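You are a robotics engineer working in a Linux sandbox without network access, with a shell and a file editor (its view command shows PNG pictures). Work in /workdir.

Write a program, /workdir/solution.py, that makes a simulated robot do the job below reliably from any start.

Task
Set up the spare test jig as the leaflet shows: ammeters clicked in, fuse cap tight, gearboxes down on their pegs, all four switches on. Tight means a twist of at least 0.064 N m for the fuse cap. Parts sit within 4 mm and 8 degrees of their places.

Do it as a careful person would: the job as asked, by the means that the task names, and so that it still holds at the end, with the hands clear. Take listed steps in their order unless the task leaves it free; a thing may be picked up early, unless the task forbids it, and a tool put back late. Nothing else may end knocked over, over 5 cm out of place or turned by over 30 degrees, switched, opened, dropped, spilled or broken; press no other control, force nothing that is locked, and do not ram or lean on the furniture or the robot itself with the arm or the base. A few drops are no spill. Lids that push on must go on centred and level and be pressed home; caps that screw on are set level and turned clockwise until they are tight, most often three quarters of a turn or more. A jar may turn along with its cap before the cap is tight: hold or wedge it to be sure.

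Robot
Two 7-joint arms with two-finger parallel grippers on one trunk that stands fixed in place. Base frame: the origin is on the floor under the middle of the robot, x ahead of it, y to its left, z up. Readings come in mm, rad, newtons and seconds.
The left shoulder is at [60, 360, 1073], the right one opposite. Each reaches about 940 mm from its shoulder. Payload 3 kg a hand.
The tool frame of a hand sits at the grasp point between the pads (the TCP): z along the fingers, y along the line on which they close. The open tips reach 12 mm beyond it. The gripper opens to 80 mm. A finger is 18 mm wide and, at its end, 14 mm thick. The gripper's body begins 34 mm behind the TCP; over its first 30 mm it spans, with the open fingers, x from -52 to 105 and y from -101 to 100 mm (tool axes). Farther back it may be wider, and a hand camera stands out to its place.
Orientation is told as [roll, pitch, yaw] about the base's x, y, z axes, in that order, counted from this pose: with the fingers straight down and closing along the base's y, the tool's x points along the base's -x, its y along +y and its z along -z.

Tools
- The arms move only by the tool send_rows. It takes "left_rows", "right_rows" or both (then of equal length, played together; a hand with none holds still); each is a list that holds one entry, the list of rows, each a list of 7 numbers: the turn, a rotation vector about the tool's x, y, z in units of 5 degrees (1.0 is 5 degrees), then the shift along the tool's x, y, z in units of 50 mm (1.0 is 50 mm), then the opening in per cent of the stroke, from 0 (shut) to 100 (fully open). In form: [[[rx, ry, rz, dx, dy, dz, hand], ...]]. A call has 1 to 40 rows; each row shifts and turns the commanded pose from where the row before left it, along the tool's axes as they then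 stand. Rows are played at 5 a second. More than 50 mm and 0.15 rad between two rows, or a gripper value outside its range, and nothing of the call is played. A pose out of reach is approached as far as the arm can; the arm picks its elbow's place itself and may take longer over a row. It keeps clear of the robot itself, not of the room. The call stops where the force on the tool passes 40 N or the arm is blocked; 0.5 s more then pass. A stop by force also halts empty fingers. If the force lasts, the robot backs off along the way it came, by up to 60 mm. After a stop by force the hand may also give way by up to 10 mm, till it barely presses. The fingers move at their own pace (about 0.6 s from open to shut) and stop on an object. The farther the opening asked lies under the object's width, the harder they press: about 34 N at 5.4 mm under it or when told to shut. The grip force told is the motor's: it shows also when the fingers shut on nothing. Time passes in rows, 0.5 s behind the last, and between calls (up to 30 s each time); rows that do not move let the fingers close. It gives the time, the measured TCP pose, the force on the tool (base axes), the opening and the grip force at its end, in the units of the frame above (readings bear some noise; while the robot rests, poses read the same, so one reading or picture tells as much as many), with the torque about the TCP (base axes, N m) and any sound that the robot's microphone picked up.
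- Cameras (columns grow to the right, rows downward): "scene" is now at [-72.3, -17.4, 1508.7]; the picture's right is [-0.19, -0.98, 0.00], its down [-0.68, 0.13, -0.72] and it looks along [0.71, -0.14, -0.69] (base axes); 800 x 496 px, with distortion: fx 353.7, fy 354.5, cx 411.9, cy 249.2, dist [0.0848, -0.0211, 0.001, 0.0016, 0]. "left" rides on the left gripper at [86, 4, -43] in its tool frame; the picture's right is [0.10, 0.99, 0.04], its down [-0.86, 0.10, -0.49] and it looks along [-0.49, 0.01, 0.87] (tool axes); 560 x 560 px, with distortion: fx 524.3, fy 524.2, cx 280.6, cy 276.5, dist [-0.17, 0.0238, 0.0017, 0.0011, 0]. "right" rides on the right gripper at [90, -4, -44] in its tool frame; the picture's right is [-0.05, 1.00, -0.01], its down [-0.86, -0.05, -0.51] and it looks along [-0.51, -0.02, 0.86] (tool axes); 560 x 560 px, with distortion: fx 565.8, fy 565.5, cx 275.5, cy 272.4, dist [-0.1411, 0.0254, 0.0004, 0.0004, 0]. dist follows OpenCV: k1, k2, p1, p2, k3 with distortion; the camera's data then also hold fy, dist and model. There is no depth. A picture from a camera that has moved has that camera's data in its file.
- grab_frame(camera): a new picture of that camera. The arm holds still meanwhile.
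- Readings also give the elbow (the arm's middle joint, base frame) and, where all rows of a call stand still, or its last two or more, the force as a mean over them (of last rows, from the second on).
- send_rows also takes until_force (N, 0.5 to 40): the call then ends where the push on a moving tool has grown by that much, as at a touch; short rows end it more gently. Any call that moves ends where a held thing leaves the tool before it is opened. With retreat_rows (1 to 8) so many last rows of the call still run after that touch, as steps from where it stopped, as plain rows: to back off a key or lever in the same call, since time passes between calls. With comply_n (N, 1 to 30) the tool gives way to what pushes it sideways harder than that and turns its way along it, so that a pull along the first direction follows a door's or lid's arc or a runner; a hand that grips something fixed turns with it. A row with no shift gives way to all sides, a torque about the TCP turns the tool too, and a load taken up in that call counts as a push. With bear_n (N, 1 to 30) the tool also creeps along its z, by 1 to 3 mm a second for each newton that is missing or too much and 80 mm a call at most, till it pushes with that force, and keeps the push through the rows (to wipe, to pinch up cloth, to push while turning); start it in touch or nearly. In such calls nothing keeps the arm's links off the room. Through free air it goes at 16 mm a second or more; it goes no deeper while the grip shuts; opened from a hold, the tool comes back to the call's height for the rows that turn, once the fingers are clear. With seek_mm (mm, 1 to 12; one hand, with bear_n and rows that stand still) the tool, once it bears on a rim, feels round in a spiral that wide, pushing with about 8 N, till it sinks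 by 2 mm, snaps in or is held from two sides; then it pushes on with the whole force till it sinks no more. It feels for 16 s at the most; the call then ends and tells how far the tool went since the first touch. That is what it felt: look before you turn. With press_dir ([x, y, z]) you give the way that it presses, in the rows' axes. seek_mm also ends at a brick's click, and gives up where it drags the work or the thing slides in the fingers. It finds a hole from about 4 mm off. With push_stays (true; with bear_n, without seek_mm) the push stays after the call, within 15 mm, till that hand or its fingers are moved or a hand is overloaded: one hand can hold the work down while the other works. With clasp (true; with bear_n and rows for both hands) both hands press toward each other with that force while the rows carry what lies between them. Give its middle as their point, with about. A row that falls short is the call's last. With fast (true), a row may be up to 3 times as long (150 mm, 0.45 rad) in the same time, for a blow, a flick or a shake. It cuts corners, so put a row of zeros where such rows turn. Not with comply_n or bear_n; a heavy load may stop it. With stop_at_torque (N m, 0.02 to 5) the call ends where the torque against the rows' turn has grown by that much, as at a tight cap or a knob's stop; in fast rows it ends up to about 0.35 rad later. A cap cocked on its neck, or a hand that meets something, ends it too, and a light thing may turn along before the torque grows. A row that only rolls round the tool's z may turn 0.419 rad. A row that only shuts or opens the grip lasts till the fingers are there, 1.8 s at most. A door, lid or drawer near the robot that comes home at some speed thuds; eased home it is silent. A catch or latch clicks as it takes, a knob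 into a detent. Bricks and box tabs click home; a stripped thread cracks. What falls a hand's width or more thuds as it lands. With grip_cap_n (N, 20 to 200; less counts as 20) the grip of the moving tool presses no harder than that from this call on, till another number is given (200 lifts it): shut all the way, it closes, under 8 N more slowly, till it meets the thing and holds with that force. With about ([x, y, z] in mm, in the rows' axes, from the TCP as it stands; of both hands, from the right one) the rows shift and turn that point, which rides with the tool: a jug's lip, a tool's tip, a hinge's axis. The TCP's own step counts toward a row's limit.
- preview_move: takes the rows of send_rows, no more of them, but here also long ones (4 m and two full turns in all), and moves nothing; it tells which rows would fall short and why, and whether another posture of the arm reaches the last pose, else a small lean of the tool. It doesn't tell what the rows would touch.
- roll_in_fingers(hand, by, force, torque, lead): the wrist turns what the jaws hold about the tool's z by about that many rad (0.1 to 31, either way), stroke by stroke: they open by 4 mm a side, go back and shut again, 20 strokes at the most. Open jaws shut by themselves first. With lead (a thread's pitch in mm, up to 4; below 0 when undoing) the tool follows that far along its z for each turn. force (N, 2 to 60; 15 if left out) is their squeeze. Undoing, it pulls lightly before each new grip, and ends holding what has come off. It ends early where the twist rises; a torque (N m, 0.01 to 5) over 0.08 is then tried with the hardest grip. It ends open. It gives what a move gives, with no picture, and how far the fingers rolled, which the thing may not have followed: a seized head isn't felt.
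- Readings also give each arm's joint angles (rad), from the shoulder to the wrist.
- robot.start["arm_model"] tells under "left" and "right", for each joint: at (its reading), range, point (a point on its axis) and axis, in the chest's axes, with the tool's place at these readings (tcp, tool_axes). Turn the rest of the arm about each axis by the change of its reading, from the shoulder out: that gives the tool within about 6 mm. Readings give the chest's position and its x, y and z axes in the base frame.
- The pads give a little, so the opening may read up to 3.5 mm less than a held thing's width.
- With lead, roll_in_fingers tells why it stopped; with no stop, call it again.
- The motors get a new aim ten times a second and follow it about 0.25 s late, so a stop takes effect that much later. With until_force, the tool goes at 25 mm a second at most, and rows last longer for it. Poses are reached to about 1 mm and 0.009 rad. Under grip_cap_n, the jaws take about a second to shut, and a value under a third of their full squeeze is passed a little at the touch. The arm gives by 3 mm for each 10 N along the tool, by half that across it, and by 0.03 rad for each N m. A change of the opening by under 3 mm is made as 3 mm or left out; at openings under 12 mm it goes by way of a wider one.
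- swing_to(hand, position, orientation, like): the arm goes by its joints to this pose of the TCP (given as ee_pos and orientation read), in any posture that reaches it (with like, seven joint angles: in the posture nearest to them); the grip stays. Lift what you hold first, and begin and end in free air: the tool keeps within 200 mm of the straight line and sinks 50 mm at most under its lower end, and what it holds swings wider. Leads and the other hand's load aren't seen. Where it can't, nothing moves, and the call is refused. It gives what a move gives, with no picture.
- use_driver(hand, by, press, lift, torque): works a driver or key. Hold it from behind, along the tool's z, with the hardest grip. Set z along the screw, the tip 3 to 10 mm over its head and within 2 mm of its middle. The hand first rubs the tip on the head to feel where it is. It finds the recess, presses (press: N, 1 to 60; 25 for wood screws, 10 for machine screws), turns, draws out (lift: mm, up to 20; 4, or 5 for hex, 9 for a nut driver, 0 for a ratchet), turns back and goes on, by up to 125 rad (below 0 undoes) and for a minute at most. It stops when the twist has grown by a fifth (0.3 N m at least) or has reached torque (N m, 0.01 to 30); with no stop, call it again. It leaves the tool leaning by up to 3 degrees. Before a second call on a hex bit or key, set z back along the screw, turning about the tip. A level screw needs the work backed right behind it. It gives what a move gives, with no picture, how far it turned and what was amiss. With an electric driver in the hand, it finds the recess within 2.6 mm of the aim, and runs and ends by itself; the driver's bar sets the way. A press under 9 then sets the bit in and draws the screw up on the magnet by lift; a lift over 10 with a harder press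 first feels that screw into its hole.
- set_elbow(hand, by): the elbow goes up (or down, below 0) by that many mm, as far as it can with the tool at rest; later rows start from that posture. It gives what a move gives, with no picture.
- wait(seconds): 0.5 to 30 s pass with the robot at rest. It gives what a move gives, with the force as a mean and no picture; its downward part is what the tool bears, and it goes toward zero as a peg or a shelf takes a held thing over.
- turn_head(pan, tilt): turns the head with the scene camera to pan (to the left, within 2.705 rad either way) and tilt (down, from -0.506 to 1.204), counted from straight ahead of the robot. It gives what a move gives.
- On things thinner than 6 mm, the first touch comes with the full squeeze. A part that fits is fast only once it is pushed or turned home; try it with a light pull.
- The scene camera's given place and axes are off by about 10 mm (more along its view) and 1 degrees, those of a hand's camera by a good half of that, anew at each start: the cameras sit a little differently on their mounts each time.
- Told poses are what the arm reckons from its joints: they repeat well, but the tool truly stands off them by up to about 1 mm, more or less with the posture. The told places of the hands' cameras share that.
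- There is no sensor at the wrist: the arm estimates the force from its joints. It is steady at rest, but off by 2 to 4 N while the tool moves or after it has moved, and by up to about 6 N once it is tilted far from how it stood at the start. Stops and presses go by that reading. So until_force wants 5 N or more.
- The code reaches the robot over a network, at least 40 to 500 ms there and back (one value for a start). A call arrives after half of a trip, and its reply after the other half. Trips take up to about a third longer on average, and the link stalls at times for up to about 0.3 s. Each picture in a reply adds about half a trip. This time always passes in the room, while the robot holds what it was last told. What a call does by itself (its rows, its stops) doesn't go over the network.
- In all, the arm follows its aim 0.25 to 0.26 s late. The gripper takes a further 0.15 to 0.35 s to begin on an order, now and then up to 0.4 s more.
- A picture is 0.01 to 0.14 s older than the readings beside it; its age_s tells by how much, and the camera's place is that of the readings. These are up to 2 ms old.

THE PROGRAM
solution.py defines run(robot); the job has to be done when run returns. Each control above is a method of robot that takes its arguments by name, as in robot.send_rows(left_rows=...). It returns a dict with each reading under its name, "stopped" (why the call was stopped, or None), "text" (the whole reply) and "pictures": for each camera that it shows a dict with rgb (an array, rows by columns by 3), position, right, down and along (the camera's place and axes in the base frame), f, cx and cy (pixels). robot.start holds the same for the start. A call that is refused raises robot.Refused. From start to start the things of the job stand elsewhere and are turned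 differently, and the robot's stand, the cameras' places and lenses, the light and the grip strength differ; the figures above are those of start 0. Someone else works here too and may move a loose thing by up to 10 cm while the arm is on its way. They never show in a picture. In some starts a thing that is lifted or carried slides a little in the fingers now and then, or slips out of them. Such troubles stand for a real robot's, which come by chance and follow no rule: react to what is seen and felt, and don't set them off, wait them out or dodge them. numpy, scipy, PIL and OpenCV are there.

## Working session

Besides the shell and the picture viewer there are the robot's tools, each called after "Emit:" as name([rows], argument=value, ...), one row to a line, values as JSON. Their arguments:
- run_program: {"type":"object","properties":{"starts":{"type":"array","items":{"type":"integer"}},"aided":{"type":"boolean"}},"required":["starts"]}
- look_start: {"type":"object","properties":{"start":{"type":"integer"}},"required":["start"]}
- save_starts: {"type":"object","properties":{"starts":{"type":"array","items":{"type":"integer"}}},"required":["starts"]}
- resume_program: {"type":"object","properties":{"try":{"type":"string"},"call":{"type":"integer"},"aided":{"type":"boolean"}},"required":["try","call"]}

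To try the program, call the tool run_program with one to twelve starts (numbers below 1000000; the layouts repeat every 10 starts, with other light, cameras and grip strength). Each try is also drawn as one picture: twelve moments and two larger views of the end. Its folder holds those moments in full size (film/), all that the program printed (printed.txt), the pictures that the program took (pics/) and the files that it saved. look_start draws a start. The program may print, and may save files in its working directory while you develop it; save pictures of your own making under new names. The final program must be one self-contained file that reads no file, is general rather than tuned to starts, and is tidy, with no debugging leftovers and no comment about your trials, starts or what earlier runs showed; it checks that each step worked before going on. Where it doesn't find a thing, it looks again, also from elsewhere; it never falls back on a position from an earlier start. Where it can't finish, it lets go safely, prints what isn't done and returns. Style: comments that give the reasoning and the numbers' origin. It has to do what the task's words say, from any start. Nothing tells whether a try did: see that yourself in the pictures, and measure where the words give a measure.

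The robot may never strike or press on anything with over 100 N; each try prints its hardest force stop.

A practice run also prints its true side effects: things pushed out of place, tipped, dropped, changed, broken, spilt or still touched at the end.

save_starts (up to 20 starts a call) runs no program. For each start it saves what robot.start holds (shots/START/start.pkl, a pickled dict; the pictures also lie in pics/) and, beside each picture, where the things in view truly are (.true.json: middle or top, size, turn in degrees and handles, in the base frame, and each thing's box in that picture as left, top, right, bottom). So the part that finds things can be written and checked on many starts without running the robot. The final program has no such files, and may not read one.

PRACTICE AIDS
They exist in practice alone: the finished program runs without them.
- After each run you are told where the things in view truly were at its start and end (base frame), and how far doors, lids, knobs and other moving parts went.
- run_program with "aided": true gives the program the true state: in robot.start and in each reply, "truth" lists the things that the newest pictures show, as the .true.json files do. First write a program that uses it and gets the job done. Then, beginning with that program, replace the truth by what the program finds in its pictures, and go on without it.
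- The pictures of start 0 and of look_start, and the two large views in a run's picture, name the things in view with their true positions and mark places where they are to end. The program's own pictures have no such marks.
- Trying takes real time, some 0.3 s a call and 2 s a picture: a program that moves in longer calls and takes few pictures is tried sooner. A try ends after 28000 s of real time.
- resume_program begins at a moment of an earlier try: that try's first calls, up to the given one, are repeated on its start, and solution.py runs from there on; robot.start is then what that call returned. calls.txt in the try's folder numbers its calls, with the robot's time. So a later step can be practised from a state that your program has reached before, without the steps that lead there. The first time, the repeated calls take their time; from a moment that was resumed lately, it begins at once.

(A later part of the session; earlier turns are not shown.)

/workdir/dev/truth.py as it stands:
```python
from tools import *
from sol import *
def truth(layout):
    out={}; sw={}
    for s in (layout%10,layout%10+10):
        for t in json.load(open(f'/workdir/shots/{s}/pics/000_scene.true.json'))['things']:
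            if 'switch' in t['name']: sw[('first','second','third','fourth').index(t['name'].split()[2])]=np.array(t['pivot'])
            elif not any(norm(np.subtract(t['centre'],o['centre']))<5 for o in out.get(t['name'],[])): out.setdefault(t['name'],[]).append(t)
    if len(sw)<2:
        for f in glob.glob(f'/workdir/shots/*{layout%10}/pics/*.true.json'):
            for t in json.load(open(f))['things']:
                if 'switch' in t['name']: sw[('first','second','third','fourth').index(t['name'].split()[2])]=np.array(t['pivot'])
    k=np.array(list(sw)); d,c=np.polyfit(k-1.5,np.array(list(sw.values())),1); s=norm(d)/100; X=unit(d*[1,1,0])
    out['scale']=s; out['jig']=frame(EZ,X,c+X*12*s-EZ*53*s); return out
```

```bash
cd /workdir && ls runs/031_start110/v02[89]* runs/031_start110/v03*; python dev/vm.py 1 1000 runs/031_start110/v0295_review.jpg runs/031_start110/v0312_review.jpg; cat dev/vm.py; awk '/PICK fuse/{f=1} /TIGHT/{f=0} f' runs/031_start112/log.txt | grep -v -E "CHECKPOINT|PRINT" | cut -c1-200 | head -90
```

```text
runs/031_start110/v0283_load.jpg
runs/031_start110/v0289_seat.jpg
runs/031_start110/v0295_review.jpg
runs/031_start110/v0298_last.jpg
runs/031_start110/v0312_review.jpg
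runs/031_start110/v0316_last.jpg
runs/031_start110/v0328_review.jpg
runs/031_start110/v0331_last.jpg
import sys,cv2,numpy as np
# vm.py cols size files: splits each file into square tiles and makes a montage
cols,size=int(sys.argv[1]),int(sys.argv[2]); T=[]
for f in sys.argv[3:]:
    im=cv2.imread(f); h=im.shape[0]
    for i in range(max(1,im.shape[1]//h)): T.append(cv2.resize(im[:,i*h:(i+1)*h],(size,size),interpolation=cv2.INTER_AREA))
while len(T)%cols: T.append(T[0]*0)
cv2.imwrite('/workdir/pics/m.png',np.vstack([np.hstack(T[i:i+cols]) for i in range(0,len(T),cols)]))
257 650s PICK fuse cap [245. -36. 10.] right 28.8 13.4 [[ 0.04 -0.03 1. ] [-0.98 -0.22 0.03] [ 7.13 6.84 -4.05]] 38.9 49.0
261 675s   last look 0.000 0.000 0.000
263 681s   reach None [-0.41 -0.24 0.81] 0.646 [ 1.2 -1.4 2.1]
266 685s   shut 38.6 38.9 35.5 [ 1.7 -1.4 1.5]
267 687s options [inf] inf
267 687s PUT DOWN [510.82 142.19 10.72] [0.98 0.17 0. ] 37.9 30.5
276 709s   load 2 0.741 1.262
277 715s     > send_rows ['until_force'] stopped in row 16 (right hand): the force on the tool changed by as much as was asked; the commanded pose now 
285 734s   review fuse cap [510. 146. 10.] 0.204 9.1
285 734s     searched 0.642 48.0
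285 734s PICK fuse cap [541. 133. 11.] right 8.1 4.6 [[-0.94 -0.34 0. ] [ 0.34 -0.93 -0.17] [-2.52 6.92 9.46]] 21.8 31.8
288 747s   last look 0.870 46.2 0.351
290 752s   reach None [-0.72 -0.46 -0.52] 0.416 [ 1.4 -0.6 2.6]
293 756s   shut 19.9 21.8 35.7 [ 2.2 -0.5 1.5]
294 758s options [6.42] inf
294 758s SEAT fuse cap 0 right [-0.07 0.98 -0.18]
301 779s   load 2 0.398 0.697
301 779s     searched 0.478 0.674 17.0
301 779s     searched 0.478 0.643 17.0
304 786s   load 3 0.351 0.842
304 786s     searched 0.395 0.560 16.0
304 786s     searched 0.453 0.596 31.5
308 795s   load 4 0.373 1.469
308 795s     searched 0.389 0.529 16.7
308 795s     searched 0.427 0.535 18.2
308 795s SETBACK it isn't clear how the fuse cap sits in the fingers
308 795s options [10.42] inf
308 795s SEAT fuse cap 0 right [-0.07 0.98 -0.18]
314 812s   load 2 0.418 0.910
314 812s     searched 0.429 0.673 17.5
314 812s     searched 0.569 0.699 15.8
314 812s SETBACK the fuse cap has slid too far in the fingers
314 812s options [inf] inf
314 812s PUT DOWN [515.83 115.86 10.87] [-0.17 0.98 0. ] 39.8 34.8
320 832s   load 2 0.412 1.871
320 832s     searched 0.471 0.665 20.1
320 832s     searched 0.574 0.614 36.1
320 832s SETBACK the fuse cap has slid in the fingers
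320 832s options [inf] inf
320 832s PUT DOWN [510.59 93.13 10.76] [ 0.5 -0.87 0. ] 38.0 29.2
326 852s   load 2 0.400 3.0
326 852s     searched 0.580 0.590 13.9
326 852s     searched 0.605 0.599 13.9
326 852s SETBACK the fuse cap has slid in the fingers
326 852s options [inf] inf
326 852s PUT DOWN [520.96 139.82 10.87] [-0.17 -0.98 0. ] 39.5 38.8
333 872s   load 2 0.688 0.896
334 877s     > send_rows ['until_force'] stopped in row 15 (right hand): the force on the tool changed by as much as was asked; the commanded pose now 
341 892s   review fuse cap [521. 136. 10.] 1.006 1.516
341 892s PICK fuse cap [521. 135. 11.] right 7.7 4.2 [[ 0.98 -0.17 0. ] [ 0.17 0.97 -0.17] [-1.28 -7.25 9.46]] 21.8 31.8
344 905s   last look 0.941 46.2 0.374
346 910s   reach None [-0.95 0.98 -1.03] 0.230 [1.1 0.4 0.7]
348 913s   shut 20.3 21.8 36.4 [ 0.9 -0.6 0.6]
349 915s options [6.43] inf
349 915s SEAT fuse cap 0 right [-0.07 0.98 -0.18]
356 935s   load 2 0.898 1.068
361 945s     > send_rows ['until_force'] stopped in row 11 (right hand): the force on the tool changed by as much as was asked; the commanded pose now 
361 945s   lowered [-0.18 -0.31 1.48] [ 1.8 -0.8 3.9]
363 945s   load 1 0.711 1.246
363 945s   in [ 0.63 -0.2 0.54] 0.926
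367 950s   SEATED fuse cap 0 2 0.679 [ 0.2 -0.66 1.01] 1.563
367 950s   easiest right 7.7 [ 0. 0. -1.]
373 968s   reach None [-0.13 -0.17 0.05] 0.341 [0.3 0.6 2.2]
375 973s   stroke 20.7 60.1 False [-0.6 -0.2 2.1]
379 983s   stroke 20.3 60.1 False [0.8 0. 0.6]
383 992s   stroke 20.7 60.2 False [ 0.7 -0.2 1.3]
387 1003s   stroke 20.7 60.1 False [1.4 0. 1.9]
391 1014s   stroke 20.7 60.1 False [ 1.1 -0.2 0.1]
395 1023s   stroke 20.3 59.9 False [1.1 0.3 0.4]
399 1034s   stroke 20.7 60.2 False [2.1 0.3 1. ]
403 1044s   stroke 20.3 60.0 False [1.4 1. 1.5]
407 1053s   stroke 20.3 60.0 False [ 0.4 -0.4 0.9]
411 1063s   stroke 20.3 60.0 False [ 1.7 0.5 -2. ]
415 1073s   stroke 20.3 60.2 False [0.9 0.5 1.5]
419 1082s     > send_rows ['stop_at_torque'] stopped in row 6 (right hand): the torque grew by the amount asked; the commanded pose is now the measured one 
419 1082s   stroke 20.7 26.2 True [-0.1 0.8 1.5]
423 1089s     > send_rows ['stop_at_torque'] stopped in row 3 (right hand): the torque grew by the amount asked; the commanded pose is now the measured one 
423 1089s   stroke 20.7 4.0 True [0.8 0. 0.6]
427 1095s     > send_rows ['stop_at_torque'] stopped in row 3 (right hand): the torque grew by the amount asked; the commanded pose is now the measured one 
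427 1095s   stroke 20.7 8.3 True [ 0.8 -1.3 0.9]
431 1102s     > send_rows ['stop_at_torque'] stopped in row 7 (right hand): the torque grew by the amount asked; the commanded pose is now the measured one 
431 1102s   stroke 20.7 28.9 True [1.4 0.7 1.4]
435 1109s     > send_rows ['stop_at_torque'] stopped in row 3 (right hand): the torque grew by the amount asked; the commanded pose is now the measured one 
435 1109s   stroke 20.7 6.4 True [-0.1 -2.2 0.6]
439 1115s     > send_rows ['stop_at_torque'] stopped in row 3 (right hand): the torque grew by the amount asked; the commanded pose is now the measured one 
439 1115s   stroke 20.7 8.1 True [ 1.2 -0.8 2. ]
443 1122s     > send_rows ['stop_at_torque'] stopped in row 6 (right hand): the torque grew by the amount asked; the commanded pose is now the measured one 
443 1122s   stroke 20.7 25.2 True [0.6 1.4 0.9]
447 1130s     > send_rows ['stop_at_torque'] stopped in row 7 (right hand): the torque grew by the amount asked; the commanded pose is now the measured one 
447 1130s   stroke 20.7 29.1 True [0.5 1.6 1. ]
```

View /workdir/pics/m.png

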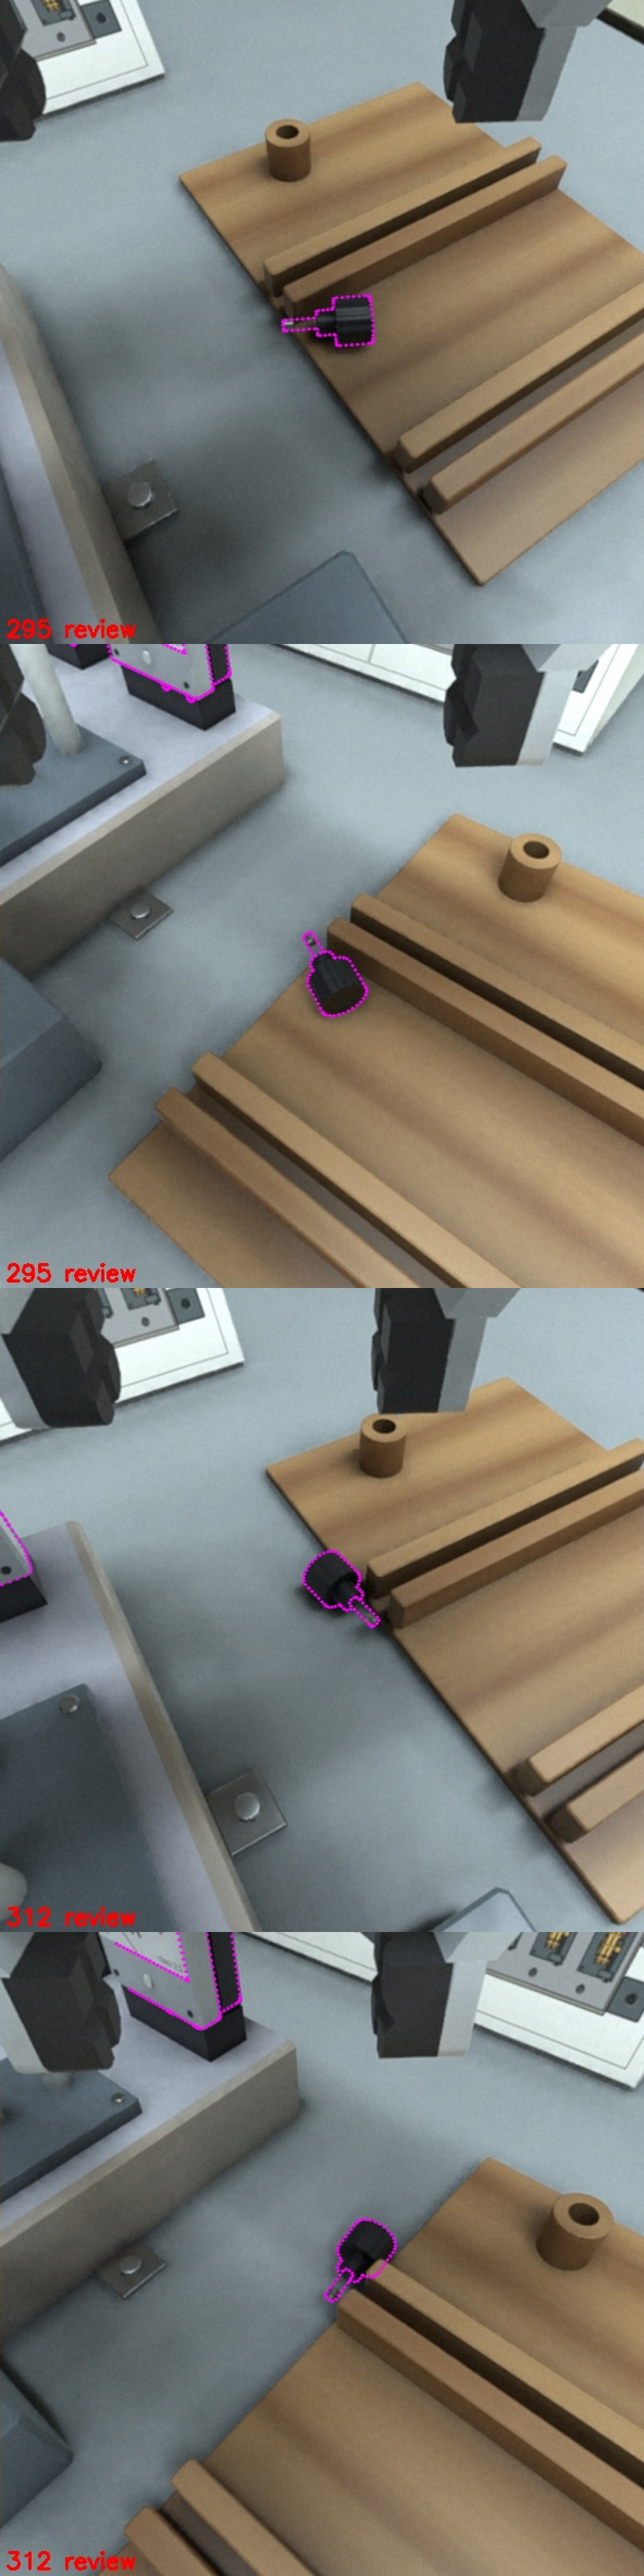

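```bash
cd /workdir && R=runs/031_start112; python dev/vm.py 4 380 $R/v0285_review.jpg $R/v0288_last.jpg $R/v0344_last.jpg $R/v0301_load.jpg $R/v0261_last.jpg $R/v0356_load.jpg
```

```text
(no output)
```

View /workdir/pics/m.png

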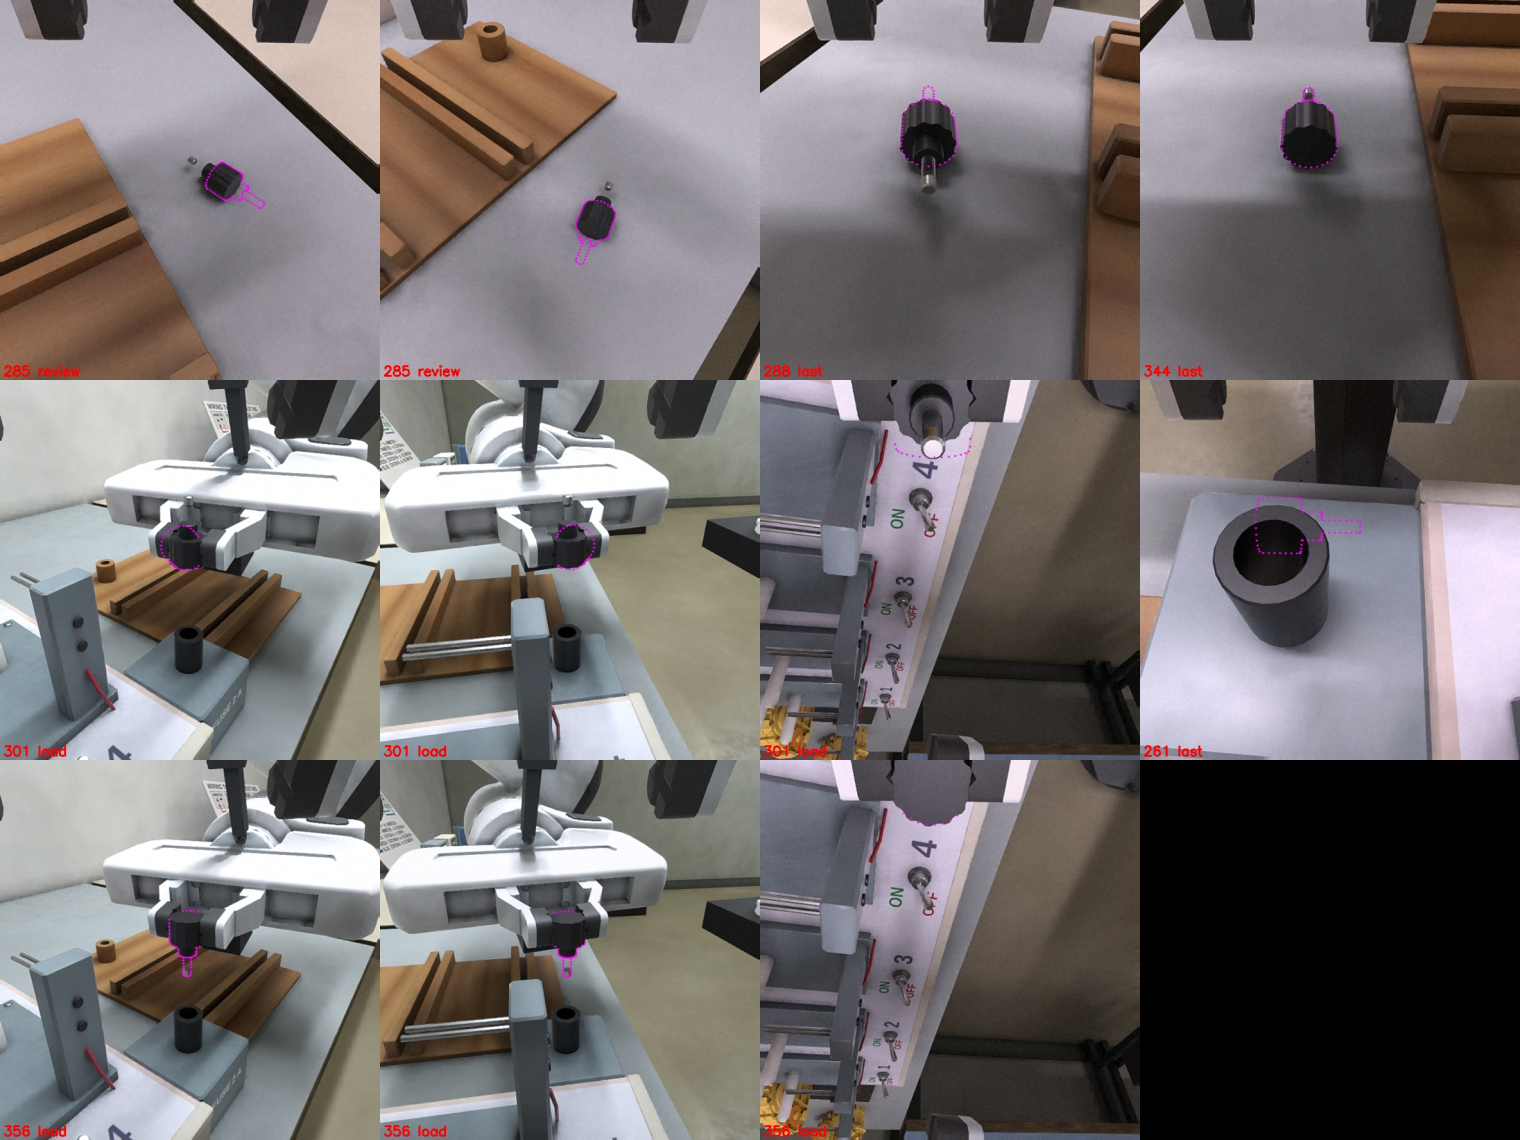

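```bash
cd /workdir && cat src/46_finding.py
```

```text
# ---------------------------------------------------------------------------
# Finding the other things: first where on the bench, then how they lie.
# ---------------------------------------------------------------------------

def darkness(look):
    return np.minimum(ramp(look[..., 0], 0.8, 0.45), ramp(look[..., 1], 0.3, 0.12))


def yellowness(look):
    return ramp(look[..., 1], 0.1, 0.3)


class Plan:
    """The bench from above, in the jig's axes, as the views together show it at one height."""

    CELL = 4.0
    XS, YS = np.arange(-600, 620, CELL), np.arange(-140, 480, CELL)

    def __init__(self, jig, views, height, hiders):
        self.jig, self.views = jig, views
        self.places = np.stack(grid(self.XS, self.YS, [0]), 1)
        self.spots = apply(jig.T, self.places + height * EZ)
        self.seen = [np.nonzero(view.sees(self.spots, hiders))[0] for view in views]

    def hide(self, boxes):
        self.seen = [seen[~boxes.screen(view.eye, self.spots[seen])] for view, seen in zip(self.views, self.seen)]

    def map(self, picture_of, unseen=0.0):
        """The mean, over the views that see a spot, of a picture made from each view."""
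        total, count = np.full(len(self.spots), 0.2 * unseen), np.full(len(self.spots), 0.2)
        for view, seen in zip(self.views, self.seen):
            total[seen] += sample(picture_of(view), view.project(self.spots[seen]))
            count[seen] += 1
        return np.float32(total / count).reshape(len(self.XS), -1)

    def best_place(self, evidence, pattern, yaws):
        """Where a pattern, given as weights over its own x and y, gathers the most evidence."""
        offsets = np.stack(np.meshgrid(*[np.arange(-66, 67) * self.CELL] * 2, indexing="ij"), -1)
        best = (-np.inf, None)
        for axes in turn(EZ, yaws):
            weights = np.float32(pattern(*np.moveaxis(offsets @ axes[:2, :2], -1, 0)))
            gathered = cv2.filter2D(evidence, -1, weights, borderType=cv2.BORDER_CONSTANT).ravel()
            if gathered.max() > best[0]:
                best = (gathered.max(), self.jig.T @ shift(self.places[gathered.argmax()]) @ axes)
        return best


def fit_on_bench(solids, scale, T, views, reaches, hiders):
    """fit_pose for a thing that stands flat on the bench."""
    T, matches = fit_pose(Shape(solids, scale, 6.0), T, views, reaches, hiders, (T, np.diag([0, 0, 1e4, 1e9, 1e9, 0])))
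    return T, agreement(matches, 2)[0]


def find_leaflet(plan, hiders):
    """Boxes round the leaflet, a white board that leans back by 30 degrees; found by its foot."""
    rise = cv2.Sobel(plan.map(lambda view: view.look[..., 0], 1.0), -1, 1, 0) / 8
    evidence = np.float32(ramp(rise, -0.01, 0.05) * (plan.YS > 255 * plan.jig.scale))
    half, (_, T) = max(((half, plan.best_place(evidence, lambda x, y: (abs(x) < half) * np.exp(-(y / 3) ** 2),
                                               np.arange(-16, 16.1, 1))) for half in (195, 210, 225)),
                       key=lambda found: found[1][0])
    fits = [(fit_on_bench([("white", slab(-w, w, (0, 2), (2, 2), (0.7 * w + 2, 1.22 * w), (0.7 * w, 1.22 * w)))],
                          1, T, plan.views, (16, 8, 4), hiders), w) for w in half + np.array([-10, -5, 0, 5, 10])]
    (T, share), w = max(fits, key=lambda fit: fit[0][1])
    boxes = (Boxes.spanning([(-w - 3, w + 3, 0, 30, 0, 1.45 * w)]).at(T @ turn(EX, -30))
             + Boxes.spanning([(-w, w, 60, 200, 0, 100)]).at(T))
    return boxes if share > 0.25 else None


def find_holder(plan, hiders):
    """Boxes round the meter holder: a wooden board, with dark grooves that tell its way round."""
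    scale = plan.jig.scale
    wood = plan.map(lambda view: np.minimum(yellowness(view.look), ramp(view.look[..., 2], 0.06, 0.2)))
    _, T = plan.best_place(wood, lambda x, y: (abs(x) < 85 * scale) & (abs(y) < 125 * scale), np.arange(-90, 90, 3))
    T, share = fit_on_bench([("wood", block(*holder_spans()[0]))], scale, T, plan.views, (8, 4, 2), hiders)

    def groove_brightness(T):
        grooves = apply(T, scale * np.stack(grid(np.arange(-80, 81, 5), HOLDER_GROOVES, [21]), 1))
        return np.median(np.concatenate([sample(view.look[..., 0], view.project(grooves[view.sees(grooves, hiders)]))
                                         for view in plan.views] + [[1]]))

    T = min((T, T @ turn(EZ, 180)), key=groove_brightness)
    return Boxes.spanning(holder_spans(), scale).at(T) if share > 0.25 else Boxes()


def find_tray(plan):
    """A box round the black gearbox tray: about 145 x 245 mm, with its ribs 14 mm high."""
    black = plan.map(lambda view: np.maximum(darkness(view.look), np.minimum(yellowness(view.look), 0)))
    gathered, T = plan.best_place(black, lambda x, y: (abs(x) < 72) & (abs(y) < 122), np.arange(-90, 90, 3))
    return Boxes.spanning([(-76, 76, -132, 132, 0, 6)]).at(T) if gathered > 300 else Boxes()


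class Sketches:
    """How a shape looks from all round: per direction, pairs of probes on either side of its outline.

    They rate thousands of poses at once, and from farther off than the edges can.
    """

    PAIRS = 56

    def __init__(self, shape, centre, spread):
        rng = np.random.default_rng(0)
        z, around = np.linspace(-0.996, 0.996, 240), np.arange(240) * np.pi * (3 - np.sqrt(5))
        self.directions = np.c_[np.sqrt(1 - z * z) * np.cos(around), np.sqrt(1 - z * z) * np.sin(around), z]
        self.centre = centre
        probes, looks = [], []
        for eye in centre + 400 * self.directions:
            index, outward, _ = shape.outline(eye)
            lengths = np.cumsum(shape.weights[index])
            pick = np.searchsorted(lengths, (np.arange(self.PAIRS) + 0.5) / self.PAIRS * lengths[-1])
            inner, outer = spread * rng.uniform(0.15, 1, (2, self.PAIRS, 1))
            for _ in range(4):  # an inner probe that falls off a thin piece moves back toward the outline
                pairs = shape.points[index[pick]] + outward[pick] * [-inner, outer]
                hits = shape.cast(eye, pairs.reshape(-1, 3))
                material = np.where(np.isfinite(hits.min(1)), shape.material[hits.argmin(1)], 0).reshape(2, -1)
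                inner[material[0] != shape.material[shape.solid[index[pick]]]] /= 2.5
            probes.append(pairs.reshape(-1, 3))
            looks.append(LOOK_TABLE[material])
        self.probes, looks = np.float32(probes), np.array(looks)
        self.inside, steps = looks[:, 0], looks[:, 0] - looks[:, 1]
        self.steps, self.clear = np.float32(unit(steps)), norm(steps, axis=2) > 0.2

    def rate(self, poses, views):
        """1 for a pose at which every view shows the right colours and steps; 0 or less for none."""
        total = 0
        for view in views:
            k = ((apply(inverse(poses), view.eye) - self.centre) @ self.directions.T).argmax(1)
            M = np.float32(inverse(view.pose) @ poses)
            q = self.probes[k] @ np.swapaxes(M[:, :3, :3], 1, 2) + M[:, None, :3, 3]
            look = sample(view.look, q[..., :2] / q[..., 2:] * np.float32(view.focal) + np.float32(view.centre), np.nan)
            inside, step = look[:, :self.PAIRS], look[:, :self.PAIRS] - look[:, self.PAIRS:]
            contrast = np.where(self.clear[k], np.clip(np.einsum("npc,npc->np", step, self.steps[k]) / 0.15, -1, 1),
                                np.minimum(abs(step) @ np.float32([4, 4, 4]), 0.6))
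            colour = np.clip(1.6 - abs(inside - self.inside[k]) @ np.float32([1.6, 2, 2]), -1, 1)
            total += np.nan_to_num(0.65 * contrast + 0.35 * colour).mean(1)
        return total / len(views)


def best_views(views, place, size, hiders, count=4):
    """The views that show the most of a place's surroundings, from sides as unlike as can be."""
    spots = place + size * np.stack(grid((-1, 0, 1), (-1, 0, 1), (0, 0.5)), 1)
    merits = np.array([view.sees(spots, hiders).mean() - norm(view.eye - place) / 3000 for view in views])
    sights, chosen = np.array([view.eye - place for view in views]), []
    usable = merits > max(0.2, merits.max() - 0.4)
    while usable.any() and len(chosen) < count:
        k = np.where(usable, merits, -np.inf).argmax()
        chosen.append(views[k])
        usable[k] = False
        merits -= 0.25 * np.maximum(1 - angle_between(sights, sights[k]) / 40, 0)
    return chosen


def settle(kind, T, views, hiders, prior=None):
    """The pose pulled onto the edges, and how sure it is: the mean of the edges' and the sketches' verdicts."""
    T, matches = fit_pose(kind.shape, T, views, (5, 3, 2, 1.2), hiders, prior)
    return T, (agreement(matches, 0.9)[0] + kind.sketches.rate(T[None], views)[0]) / 2


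def narrow_in(kind, poses, views, hiders, doubt, finalists=4):
    """From many guesses to the best pose, by random trials that narrow in. doubt(poses) is taken off their rating."""
    for width, keep in zip((1, 0.7, 0.5, 0.35, 0.2, 0), finalists + np.array([44, 32, 20, 12, 6, 0])):
        rating, leaders = kind.sketches.rate(poses, views) - doubt(poses), []
        if width == 0.5 and rating.max() < 0.2:
            return poses[0], 0
        while len(leaders) < keep and np.isfinite(rating.max()):
            leaders.append(poses[rating.argmax()])
            rating[kind.difference(poses, leaders[-1]) < 0.25 * kind.size] = -np.inf
        steps = kind.rng.normal(size=(len(leaders), 800 // keep, 6)) * width * np.repeat([0.12 * kind.size, 0.14], 3)
        steps[:, 0] = 0
        poses = nudged(np.array(leaders)[:, None] @ shift(kind.centre), steps).reshape(-1, 4, 4) @ shift(-kind.centre)

    def best_of(fits):
        return max(fits, key=lambda fit: fit[1] - doubt(fit[0][None])[0])

    best = best_of([settle(kind, T, views, hiders) for T in leaders])
    T, sure = best_of([best] + [settle(kind, best[0] @ twin, views, hiders) for twin in kind.twins])
    return T, sure - doubt(T[None])[0]


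def search_pose(kind, place, views, floor, known):
    """How a part of this kind lies near a place, on or above the floor and outside the known boxes."""
    rng, count = kind.rng, 3000
    tilts = pose(rotation(rng.normal(size=(count, 3)) * rng.choice([0.03, 0.3, 0.6], (count, 1))))
    poses = tilts @ turn(EZ, rng.uniform(0, 360, count)) @ rng.choice(kind.rests, count) @ shift(-kind.centre)
    poses[:, :2, 3] += place[:2] + rng.normal(size=(count, 2)) * kind.size * 0.25
    poses[:, 2, 3] += floor - kind.lowest(poses) + rng.choice([0, 0, 3, 6, 6, 12, 18, 26], count)
    neighbours = known.near(place, 2 * kind.size)

    def doubt(poses):
        overlap = np.maximum(floor - kind.lowest(poses), -kind.boxes.at(poses).gap(neighbours, 0))
        return np.clip(overlap - 4, 0, 20) / 50

    return narrow_in(kind, poses, views, known, doubt)


def find_parts(kind, wanted, jig, views, known, lookalike, floor):
    """Poses of up to `wanted` parts. `known` are boxes round all else, `lookalike` those of a thing of their colour."""
    plan = Plan(jig, views, floor + kind.level * kind.scale, known)
    pictures = {view: kind.evidence(view) for view in views}
    ruled_out = lookalike.grown([6, 6, 60]).screen(jig.point(0, 0, 1e6), plan.spots) | (plan.places[:, 1] < -72)
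    ceiling = np.float32(np.where(ruled_out, -0.1, 1)).reshape(len(plan.XS), -1)
    found, untried = [], jig.covers(plan.spots) == (floor > 0)
    for _ in range(4 * wanted + 8):
        patch = cv2.GaussianBlur(np.minimum(plan.map(pictures.get, -0.3), ceiling), (0, 0), 0.3 * kind.size / plan.CELL)
        # A patch counts less where it runs on to two opposite sides, as a shadow along an edge does.
        steps = np.round(apply(turn(EZ, np.arange(0, 180, 15)), 1.5 * kind.size / plan.CELL * EX)[:, :2]).astype(int)
        runs_on = np.max([np.roll(patch, step, (0, 1)) + np.roll(patch, -step, (0, 1)) for step in steps], 0) / 2
        merit = np.where(untried, (patch - 0.8 * runs_on).ravel(), 0)
        if len(found) == wanted or merit.max() < 0.25:
            break
        place = plan.spots[merit.argmax()]
        untried &= norm(plan.spots - place, axis=1) > 0.6 * kind.size
        chosen = best_views(views, place, 0.7 * kind.size, known)
        T, sure = search_pose(kind, place, chosen, jig.bench + floor, known) if len(chosen) > 1 else (None, 0)
        note("  seed", kind.name, plan.places[merit.argmax()][:2], merit.max(), sure)  #DEV
        if sure > kind.sure_enough:
            found.append(T)
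            known += kind.boxes.at(T)
            plan.hide(kind.boxes.at(T).grown(2))
    return found
```

```bash
cd /workdir && cat src/30_vision.py; cat dev/t_load.py | head -30; ls runs/031_start112/ | head -20; ls runs/031_start112/pics | head -5
```

```text
# ---------------------------------------------------------------------------
# Seeing: pictures, shapes made of convex solids, and fitting the one to the other.
# ---------------------------------------------------------------------------

# How surfaces look: brightness, yellowness and redness, all counted from the bench top's colour.
LOOKS = {"bench": (1, 0, 0), "black": (0.3, 0, 0), "slate": (0.75, -0.05, -0.05), "bezel": (1.05, 0, 0),
         "steel": (0.9, 0, 0), "white": (1.4, 0, 0.03), "beige": (1.05, 0.08, 0.08), "brass": (0.9, 0.6, 0.25),
         "yellow": (0.95, 0.7, 0.15), "orange": (0.8, 0.7, 0.42), "pink": (0.85, 0.2, 0.42),
         "wood": (0.8, 0.35, 0.33)}
MATERIALS = list(LOOKS)
LOOK_TABLE = np.array(list(LOOKS.values()), np.float32)


def ramp(x, low, high):
    """-1 at `low`, +1 at `high`."""
    return np.clip(2 * (x - low) / (high - low) - 1, -1, 1)


def sample(image, uv, outside=0.0):
    """The image's values at pixel positions of any shape."""
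    flat = np.asarray(uv, np.float32).reshape(-1, 2)
    padded = np.resize(flat, (len(flat) // 1024 + 1, 1024, 2))
    got = cv2.remap(image, padded, None, cv2.INTER_LINEAR, borderValue=(outside,) * 4)
    return got.reshape((-1,) + image.shape[2:])[:len(flat)].reshape(np.shape(uv)[:-1] + image.shape[2:])


def told_pose(picture):
    return frame(picture["along"], picture["right"], picture["position"])


class Camera:
    """What is learnt about one camera: how far it truly sits from its told pose, and its colour cast."""

    def __init__(self):
        self.correction = np.eye(4)
        self.bench_rgb = np.array([140.0, 140, 140])


class View:
    """One picture, freed of distortion. `hiders` are boxes that may stand in the line of sight."""

    def __init__(self, picture, camera, hiders=Boxes()):
        self.camera, self.told, self.hiders = camera, told_pose(picture), hiders
        self.focal = np.array([picture["f"], picture.get("fy", picture["f"])])
        self.centre = np.array([picture["cx"], picture["cy"]]) + 16
        height, width = picture["rgb"].shape[:2]
        self.size = np.array([width, height]) + 32
        K = np.array([[self.focal[0], 0, picture["cx"]], [0, self.focal[1], picture["cy"]], [0, 0, 1]])
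        wider = K.copy()
        wider[:2, 2] = self.centre
        source = cv2.initUndistortRectifyMap(K, np.array(picture.get("dist", np.zeros(5)), float), None, wider,
                                             tuple(self.size.tolist()), cv2.CV_32FC2)[0]
        self.rgb = cv2.remap(np.ascontiguousarray(picture["rgb"], np.uint8), source, None, cv2.INTER_CUBIC,
                             borderMode=cv2.BORDER_REPLICATE)
        self.valid = ((source > 2) & (source < [width - 3, height - 3])).all(2).astype(np.uint8)
        self.balance(camera.bench_rgb)

    def balance(self, bench_rgb):
        """Turn the colours into brightness, yellowness and redness against the bench top."""
        r, g, b = cv2.split(cv2.GaussianBlur(self.rgb / np.float32(bench_rgb), (0, 0), 0.8))
        level = np.maximum(np.maximum(r, g), b) + 0.08
        self.look = cv2.merge([(r + 2 * g + b) / 4, ((r + g) / 2 - b) / level, (r - g) / level])

    @property
    def pose(self):
        return self.told @ self.camera.correction

    @property
    def eye(self):
        return self.pose[:3, 3]

    def project(self, points):
        T = self.pose
        q = (points - T[:3, 3]) @ T[:3, :3]
        return q[..., :2] / np.maximum(q[..., 2:], 0.5) * self.focal + self.centre

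    def rays(self, uv):
        xy = (np.asarray(uv) - self.centre) / self.focal
        return unit(np.concatenate([xy, np.ones_like(xy[..., :1])], -1) @ self.pose[:3, :3].T)

    def on_level(self, uv, z):
        rays = self.rays(uv)
        return self.eye + rays * (z - self.eye[2]) / np.minimum(rays[..., 2:], -0.02)

    def sees(self, points, hiders=Boxes()):
        """Which points lie in the picture with no box in front of them."""
        seen = sample(self.valid, self.project(points)) > 0
        seen[seen] = ~(self.hiders + hiders).screen(self.eye, points[seen])
        return seen


def block(x0, x1, y0, y1, z0, z1, bevel=0.0):
    """Corners of a box with bevelled edges."""
    corners = np.stack(grid((x0, x1), (y0, y1), (z0, z1)), 1)
    inward = -np.sign(corners - corners.mean(0)) * bevel
    return np.concatenate([corners + inward * (1 - axis) for axis in np.eye(3)])


def round_bar(axis, centre, *rings, sides=14):
    """Corners of a turned solid along an axis; rings are (place on the axis, radius)."""
    angles = np.arange(sides) * 2 * np.pi / sides
    circle = np.stack([np.cos(angles), np.sin(angles)], 1)
    return np.concatenate([np.insert(centre + radius * circle, axis, place, 1) for place, radius in rings])


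def slab(x0, x1, *outline):
    """Corners of an outline in the y-z plane, drawn out along x."""
    return np.array([(x, y, z) for x in (x0, x1) for y, z in outline], float)


class Shape:
    """A thing's look, as a list of (material, corners of a convex solid)."""

    def __init__(self, solids, scale, spacing):
        planes, edges, surface, self.first_plane = [], [], [], []
        self.solids = [(material, corners * scale) for material, corners in solids]
        self.material = np.array([MATERIALS.index(material) for material, _ in solids])
        count = 0
        for number, (_, corners) in enumerate(self.solids):
            hull = ConvexHull(corners)
            _, first, face = np.unique(hull.equations.round(4) + 0.0, axis=0, return_index=True, return_inverse=True)
            face = face.ravel() + count
            self.first_plane.append(count)
            planes.append(hull.equations[first])
            count += len(first)
            i, k = np.nonzero(face[:, None] < face[hull.neighbors])
            edges.append(np.c_[corners[hull.simplices[i, (k + 1) % 3]], corners[hull.simplices[i, (k + 2) % 3]],
                               face[i], face[hull.neighbors[i, k]], np.full(len(i), number)])
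            surface.append(np.c_[corners[hull.simplices].reshape(-1, 9), face, np.full(len(face), number)])
        self.planes, self.triangles, edges = np.concatenate(planes), np.concatenate(surface), np.concatenate(edges)
        # Points along every edge, each standing for a piece of its length.
        along = edges[:, 3:6] - edges[:, :3]
        pieces = np.ceil(norm(along, axis=1) / spacing).astype(int)
        which = np.repeat(np.arange(len(edges)), pieces)
        share = (np.arange(len(which)) - (np.cumsum(pieces) - pieces)[which] + 0.5) / pieces[which]
        self.points = edges[which, :3] + share[:, None] * along[which]
        self.directions = unit(along[which])
        self.weights = norm(along[which], axis=1) / pieces[which] / spacing
        self.faces, self.solid = edges[which, 6:8].astype(int), edges[which, 8].astype(int)

    def cast(self, eye, points):
        """For rays from the eye through the points: where each enters each solid (1 = at the point)."""
        slope = np.float32(points - eye) @ np.float32(self.planes[:, :3].T)
        reach = np.float32(-(self.planes[:, :3] @ eye + self.planes[:, 3])) / (slope + np.float32(1e-9))
        enter = np.maximum.reduceat(np.where(slope < 0, reach, 0), self.first_plane, 1)
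        leave = np.minimum.reduceat(np.where(slope < 0, np.inf, reach), self.first_plane, 1)
        return np.where(enter < leave, enter, np.inf)

    def outline(self, eye):
        """The edge points at which, seen from the eye, one material ends and another begins.

        Gives their numbers, their outward directions and the step in look from outside to inside.
        """
        facing = (self.planes[:, :3] @ eye + self.planes[:, 3] > 0)[self.faces]
        index = np.nonzero(facing[:, 0] != facing[:, 1])[0]
        rays = self.points[index] - eye
        outward = unit(np.cross(rays, self.directions[index]))
        outward *= np.sign((outward * self.planes[self.faces[index], :3].sum(1)).sum(1))[:, None]
        hits = self.cast(eye, self.points[index] + 0.4 * outward)
        hits[np.arange(len(index)), self.solid[index]] = np.inf
        nearest = hits.min(1)
        inside = self.material[self.solid[index]]
        behind = np.where(np.isfinite(nearest), self.material[hits.argmin(1)], 0)
        keep = ((nearest - 1) * norm(rays, axis=1) > -1.5) & (inside != behind)
        return index[keep], outward[keep], (LOOK_TABLE[inside] - LOOK_TABLE[behind])[keep]

    def skin(self, area):
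        """Points spread over the outer surface, about one to each `area`: place, normal, material."""
        corners = self.triangles[:, :9].reshape(-1, 3, 3)
        sizes = norm(np.cross(corners[:, 1] - corners[:, 0], corners[:, 2] - corners[:, 0]), axis=1) / 2
        which = np.searchsorted(np.cumsum(sizes), np.arange(area / 2, sizes.sum(), area))
        points = (np.random.default_rng(0).dirichlet([1, 1, 1], len(which))[:, :, None] * corners[which]).sum(1)
        face, solid = self.triangles[which, 9:].astype(int).T
        normals = self.planes[face, :3]
        heights = (points + 0.05 * normals) @ self.planes[:, :3].T + self.planes[:, 3]
        free = np.maximum.reduceat(heights, self.first_plane, 1).min(1) > 0
        return points[free], normals[free], self.material[solid[free]]


class Edges:
    """A shape's outline at pose T, matched to the edges that a view shows within `reach` mm of it."""

    def __init__(self, shape, T, view, reach, hiders=Boxes()):
        self.view = view
        eye = apply(inverse(T), view.eye)
        index, outward, step = shape.outline(eye)
        seen = view.sees(apply(T, shape.points[index]), hiders)
        self.index, outward, step = index[seen], outward[seen], step[seen]
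        self.points = shape.points[self.index]
        uv = view.project(apply(T, self.points))
        self.normals = unit(view.project(apply(T, self.points + 0.5 * outward)) - uv)
        self.mm_per_px = norm(self.points - eye, axis=1) / view.focal[0]
        limits = np.maximum(reach / self.mm_per_px, 2.5)
        widest = int(min(limits.max(initial=3), 45)) + 2
        offsets = np.arange(-widest, widest + 1)
        line = uv[:, None] + offsets[:, None] * self.normals[:, None]
        sideways = 1.5 * self.normals[:, None, ::-1] * [1, -1]
        profile = sum(sample(view.look, line + k * sideways, np.nan) for k in (-1, 0, 1)) / 3
        fall = np.nan_to_num(profile[:, :-2] - profile[:, 2:]) / 2
        # Where the two sides differ clearly, only a step the right way round counts.
        clear = norm(step, axis=1) > 0.2
        strength = np.where(clear[:, None], (fall * unit(step)[:, None]).sum(2), norm(fall, axis=2))
        middle, offsets = strength[:, 1:-1], offsets[2:-2]
        peak = (middle >= strength[:, :-2]) & (middle > strength[:, 2:]) & (abs(offsets) <= limits[:, None])
        merit = np.where(peak, np.sqrt(np.clip(middle, 0, 0.15)) * np.exp(-0.6 * (offsets / limits[:, None]) ** 2), 0)
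        best, rows = merit.argmax(1), np.arange(len(uv))
        before, top, after = (strength[rows, best + k] for k in range(3))
        self.offsets = offsets[best] + np.clip(0.5 * (after - before) / (2 * top - before - after + 1e-9), -0.5, 0.5)
        self.found = uv + self.offsets[:, None] * self.normals
        self.sure = np.where(merit[rows, best] > 0, np.clip((top - 0.012) / 0.025, 0, 1), 0)
        self.worth = shape.weights[self.index] * np.where(clear, 1, 0.4)

    def misses(self, uv):
        """How far (mm) projected outline points lie from their edges."""
        return ((uv - self.found) * self.normals).sum(1) * self.mm_per_px


def agreement(matches, tolerance):
    """The share of the expected outline that lies on a real edge, and that outline's size."""
    worth = sum(m.worth.sum() for m in matches)
    hit = sum((m.worth * m.sure * (abs(m.offsets) < np.maximum(tolerance / m.mm_per_px, 1.2))).sum() for m in matches)
    return hit / max(worth, 1e-6), worth


def trust(T, mm, degrees):
    """A prior for fit_pose: the pose is believed to about so many mm and degrees."""
    return T, np.diag(np.repeat([mm, np.radians(degrees)], 3) ** -2.0)


def fit_pose(shape, T, views, reaches, hiders=Boxes(), prior=None):
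    """Pull a pose onto the edges in the views, in rounds of shrinking reach (mm).

    prior is (pose, 6 x 6 weights on the step away from it). Gives the pose and the last matches.
    """
    matches = []
    for reach in reaches:
        matches = [Edges(shape, T, view, reach, hiders) for view in views]
        for _ in range(3):
            normal, pull = np.diag([0.05] * 3 + [30.0] * 3), np.zeros(6)
            for m in matches:
                to_camera = inverse(m.view.pose) @ T
                q = apply(to_camera, m.points)
                misses = m.misses(m.view.project(apply(T, m.points)))
                n = m.normals * m.view.focal / q[:, 2:] * m.mm_per_px[:, None]
                slope = np.c_[n, -(n * q[:, :2]).sum(1) / q[:, 2]] @ to_camera[:3, :3]
                J = np.c_[slope, np.cross(m.points, slope)]
                weight = m.worth * m.sure / (1 + (misses / (0.3 * reach)) ** 2)
                normal += J.T @ (J * weight[:, None])
                pull -= J.T @ (weight * misses)
            if prior:
                away = inverse(prior[0]) @ T
                normal += prior[1]
                pull -= prior[1] @ np.r_[away[:3, 3], rotation_vector(away)]
            T = nudged(T, np.linalg.solve(normal, pull))
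    return T, matches


from data import *
import sys,os
class R: pass
def case(run,c):
    r=R(); r.start={}
    cell=restore(r,run,c,live=False)
    fs=sorted(glob.glob(f'/workdir/runs/{run}/pics/*.json'),key=lambda f:int(os.path.basename(f).split('_')[0]))
    P=np.array([json.load(open(f))['position'] for f in fs])
    def grab_frame(camera):
        h=[h for h in cell.hands if h.name==camera][0]; d=norm(P-(h.tool@h.told_mount)[:3,3],axis=1); assert d.min()<2,d.min()
        return dict(pictures={camera:loadpic(fs[d.argmin()][:-5])})
    r.grab_frame=grab_frame
    return cell
if __name__=='__main__':
    ims=[]
    for c in (135,141,147,152,158,174):
        cell=case('019_start0',c); h=cell.carrier; views=[h.other.snap()]; t=time.time()
        print(c,see_load(h,views),inverse(h.load_pose)[:3,1:].T.ravel(),time.time()-t)
        ims.append(cv2.resize(draw(views[0],[(h.load.kind.shape,h.load.T)]),(400,400)))
    tile(ims,3)
calls.txt
cp110.pkl
cp121.pkl
cp149.pkl
cp164.pkl
cp177.pkl
cp201.pkl
cp214.pkl
cp227.pkl
cp253.pkl
cp267.pkl
cp279.pkl
cp294.pkl
cp308.pkl
cp314.pkl
cp320.pkl
cp326.pkl
cp336.pkl
cp349.pkl
cp45.pkl
000_left.json
000_left.png
000_right.json
000_right.png
000_scene.json
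```

```bash
cd /workdir && cat dev/data.py dev/tools.py | head -70; ls runs/031_start112/pics/*.png | wc -l; grep -n grab runs/031_start112/calls.txt | awk '{print NR": "$0}' | sed -n 70,100p | cut -c1-100
```

```text
from tools import *
from sol import *
from truth import truth
import time
def raw(L):
    return pickle.load(open(f'/workdir/runs/{"007" if L==0 else "008"}_start{L}/data.pkl','rb'))
def load(L):
    d=raw(L); cams=[Camera() for _ in range(3)]
    views=[View(r['pic'],cams[r['cam']],Boxes(*r['hiders'])) for r in d['recs']]
    return d,cams,views
def calibrated(L):
    d=raw(L); c=pickle.load(open(f'/workdir/dev/cal{L}.pkl','rb')); cams=[Camera() for _ in range(3)]
    for cam,(co,rgb) in zip(cams,c['cams']): cam.correction,cam.bench_rgb=co,rgb
    views=[View(r['pic'],cams[r['cam']],Boxes(*r['hiders'])) for r in d['recs']]
    for v,b in zip(views,c['rgb']): v.balance(b)
    return Jig(c['T'],c['scale']),views
def draw(v,items,k=1,crop=None,flip=True,cols=None):
    im=cv2.resize(v.rgb,None,fx=k,fy=k,interpolation=cv2.INTER_CUBIC); im=(255*(im/255.)**0.8).astype(np.uint8)
    for n,(shape,T) in enumerate(items):
        idx,_,_=shape.outline(apply(inverse(T),v.eye))
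        for p in v.project(apply(T,shape.points[idx])):
            if abs(p).max()<2000: cv2.circle(im,tuple(np.round(((p+.5)*k-.5)*16).astype(int)),12,cols[n] if cols else (255,0,255),-1,cv2.LINE_AA,4)
    if crop is not None:
        c=((v.project(crop[0])+.5)*k).astype(int); r=crop[1]
        im=cv2.getRectSubPix(im,(2*r,2*r),(float(c[0]),float(c[1])))
    return im[::-1,::-1].copy() if flip and v.size[0]==v.size[1] else im
import json,glob,pickle,numpy as np,cv2
from scipy.spatial.transform import Rotation as Rot
np.set_printoptions(precision=2,suppress=True,linewidth=160)
def loadpic(f):
    f=f[:-4] if f.endswith('.png') else f
    c=json.load(open(f+'.json')); c={k:(np.array(v,float) if isinstance(v,list) else v) for k,v in c.items()}
    c['rgb']=cv2.imread(f+'.png')[:,:,::-1].copy(); c['file']=f; return c
def proj(c,P):
    P=np.asarray(P,float); Q=(P-c['position'])@np.array([c['right'],c['down'],c['along']]).T
    x,y=Q[...,0]/Q[...,2],Q[...,1]/Q[...,2]; k1,k2,p1,p2,k3=c['dist']; r=x*x+y*y; d=1+k1*r+k2*r*r
    return np.stack([c['f']*(x*d+2*p1*x*y+p2*(r+2*x*x))+c['cx'],c['fy']*(y*d+p1*(r+2*y*y)+2*p2*x*y)+c['cy']],-1)
def rect(c,O,U,V,ur,vr,k=3,grid=10,pr=None,gamma=0.7):
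    u,v=np.meshgrid(np.arange(ur[0],ur[1],1/k),np.arange(vr[1],vr[0],-1/k))
    P=np.asarray(O,float)+u[...,None]*np.asarray(U,float)+v[...,None]*np.asarray(V,float)
    m=(pr(P) if pr else proj(c,P)).astype(np.float32)
    im=cv2.remap(c['rgb'] if isinstance(c,dict) else c,m[...,0],m[...,1],cv2.INTER_CUBIC)
    im=(255*(im/255.)**gamma).astype(np.uint8)
    return addgrid(im,ur,vr,k,grid) if grid else im
def addgrid(im,ur,vr,k,grid):
    o=im.copy()
    for a in range(int(np.ceil(ur[0]/grid))*grid,int(ur[1]),grid):
        x=int(round((a-ur[0])*k)); cv2.line(o,(x,0),(x,im.shape[0]),(0,255,255),1)
    for a in range(int(np.ceil(vr[0]/grid))*grid,int(vr[1]),grid):
        y=int(round((vr[1]-a)*k)); cv2.line(o,(0,y),(im.shape[1],y),(0,255,255),1)
    im=cv2.addWeighted(im,0.75,o,0.25,0)
    for a in range(int(np.ceil(ur[0]/grid))*grid,int(ur[1]),grid):
        cv2.putText(im,str(a),(int((a-ur[0])*k)-8,10),0,0.33,(255,0,0),1)
    for a in range(int(np.ceil(vr[0]/grid))*grid,int(vr[1]),grid):
        cv2.putText(im,str(a),(0,int((vr[1]-a)*k)+3),0,0.33,(255,0,0),1)
    return im
def tile(ims,cols,out='/workdir/pics/m.png'):
    h=max(i.shape[0] for i in ims); w=max(i.shape[1] for i in ims); rows=(len(ims)+cols-1)//cols
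    o=np.zeros((rows*h,cols*w,3),np.uint8)
    for i,a in enumerate(ims):
        if a.ndim==2: a=np.dstack([a]*3)
        o[(i//cols)*h:(i//cols)*h+a.shape[0],(i%cols)*w:(i%cols)*w+a.shape[1]]=a
    cv2.imwrite(out,o[:,:,::-1])
181
70: 235:235 579.6 s grab_frame
71: 236:236 580.4 s grab_frame
72: 239:239 586.3 s grab_frame
73: 240:240 587.0 s grab_frame
74: 244:244 595.0 s grab_frame
75: 245:245 595.7 s grab_frame
76: 249:249 604.9 s grab_frame
77: 251:251 609.2 s grab_frame
78: 253:253 612.8 s grab_frame
79: 255:255 647.0 s grab_frame
80: 257:257 650.9 s grab_frame
81: 261:261 675.9 s grab_frame
82: 272:272 704.7 s grab_frame
83: 275:275 709.5 s grab_frame
84: 276:276 710.3 s grab_frame
85: 283:283 730.1 s grab_frame
86: 285:285 734.0 s grab_frame
87: 288:288 747.5 s grab_frame
88: 298:298 776.5 s grab_frame
89: 300:300 779.7 s grab_frame
90: 301:301 780.5 s grab_frame
91: 303:303 786.1 s grab_frame
92: 304:304 786.8 s grab_frame
93: 307:307 795.1 s grab_frame
94: 308:308 795.9 s grab_frame
95: 311:311 809.1 s grab_frame
96: 313:313 812.4 s grab_frame
97: 314:314 813.1 s grab_frame
98: 317:317 827.9 s grab_frame
99: 319:319 832.8 s grab_frame
100: 320:320 833.6 s grab_frame
```

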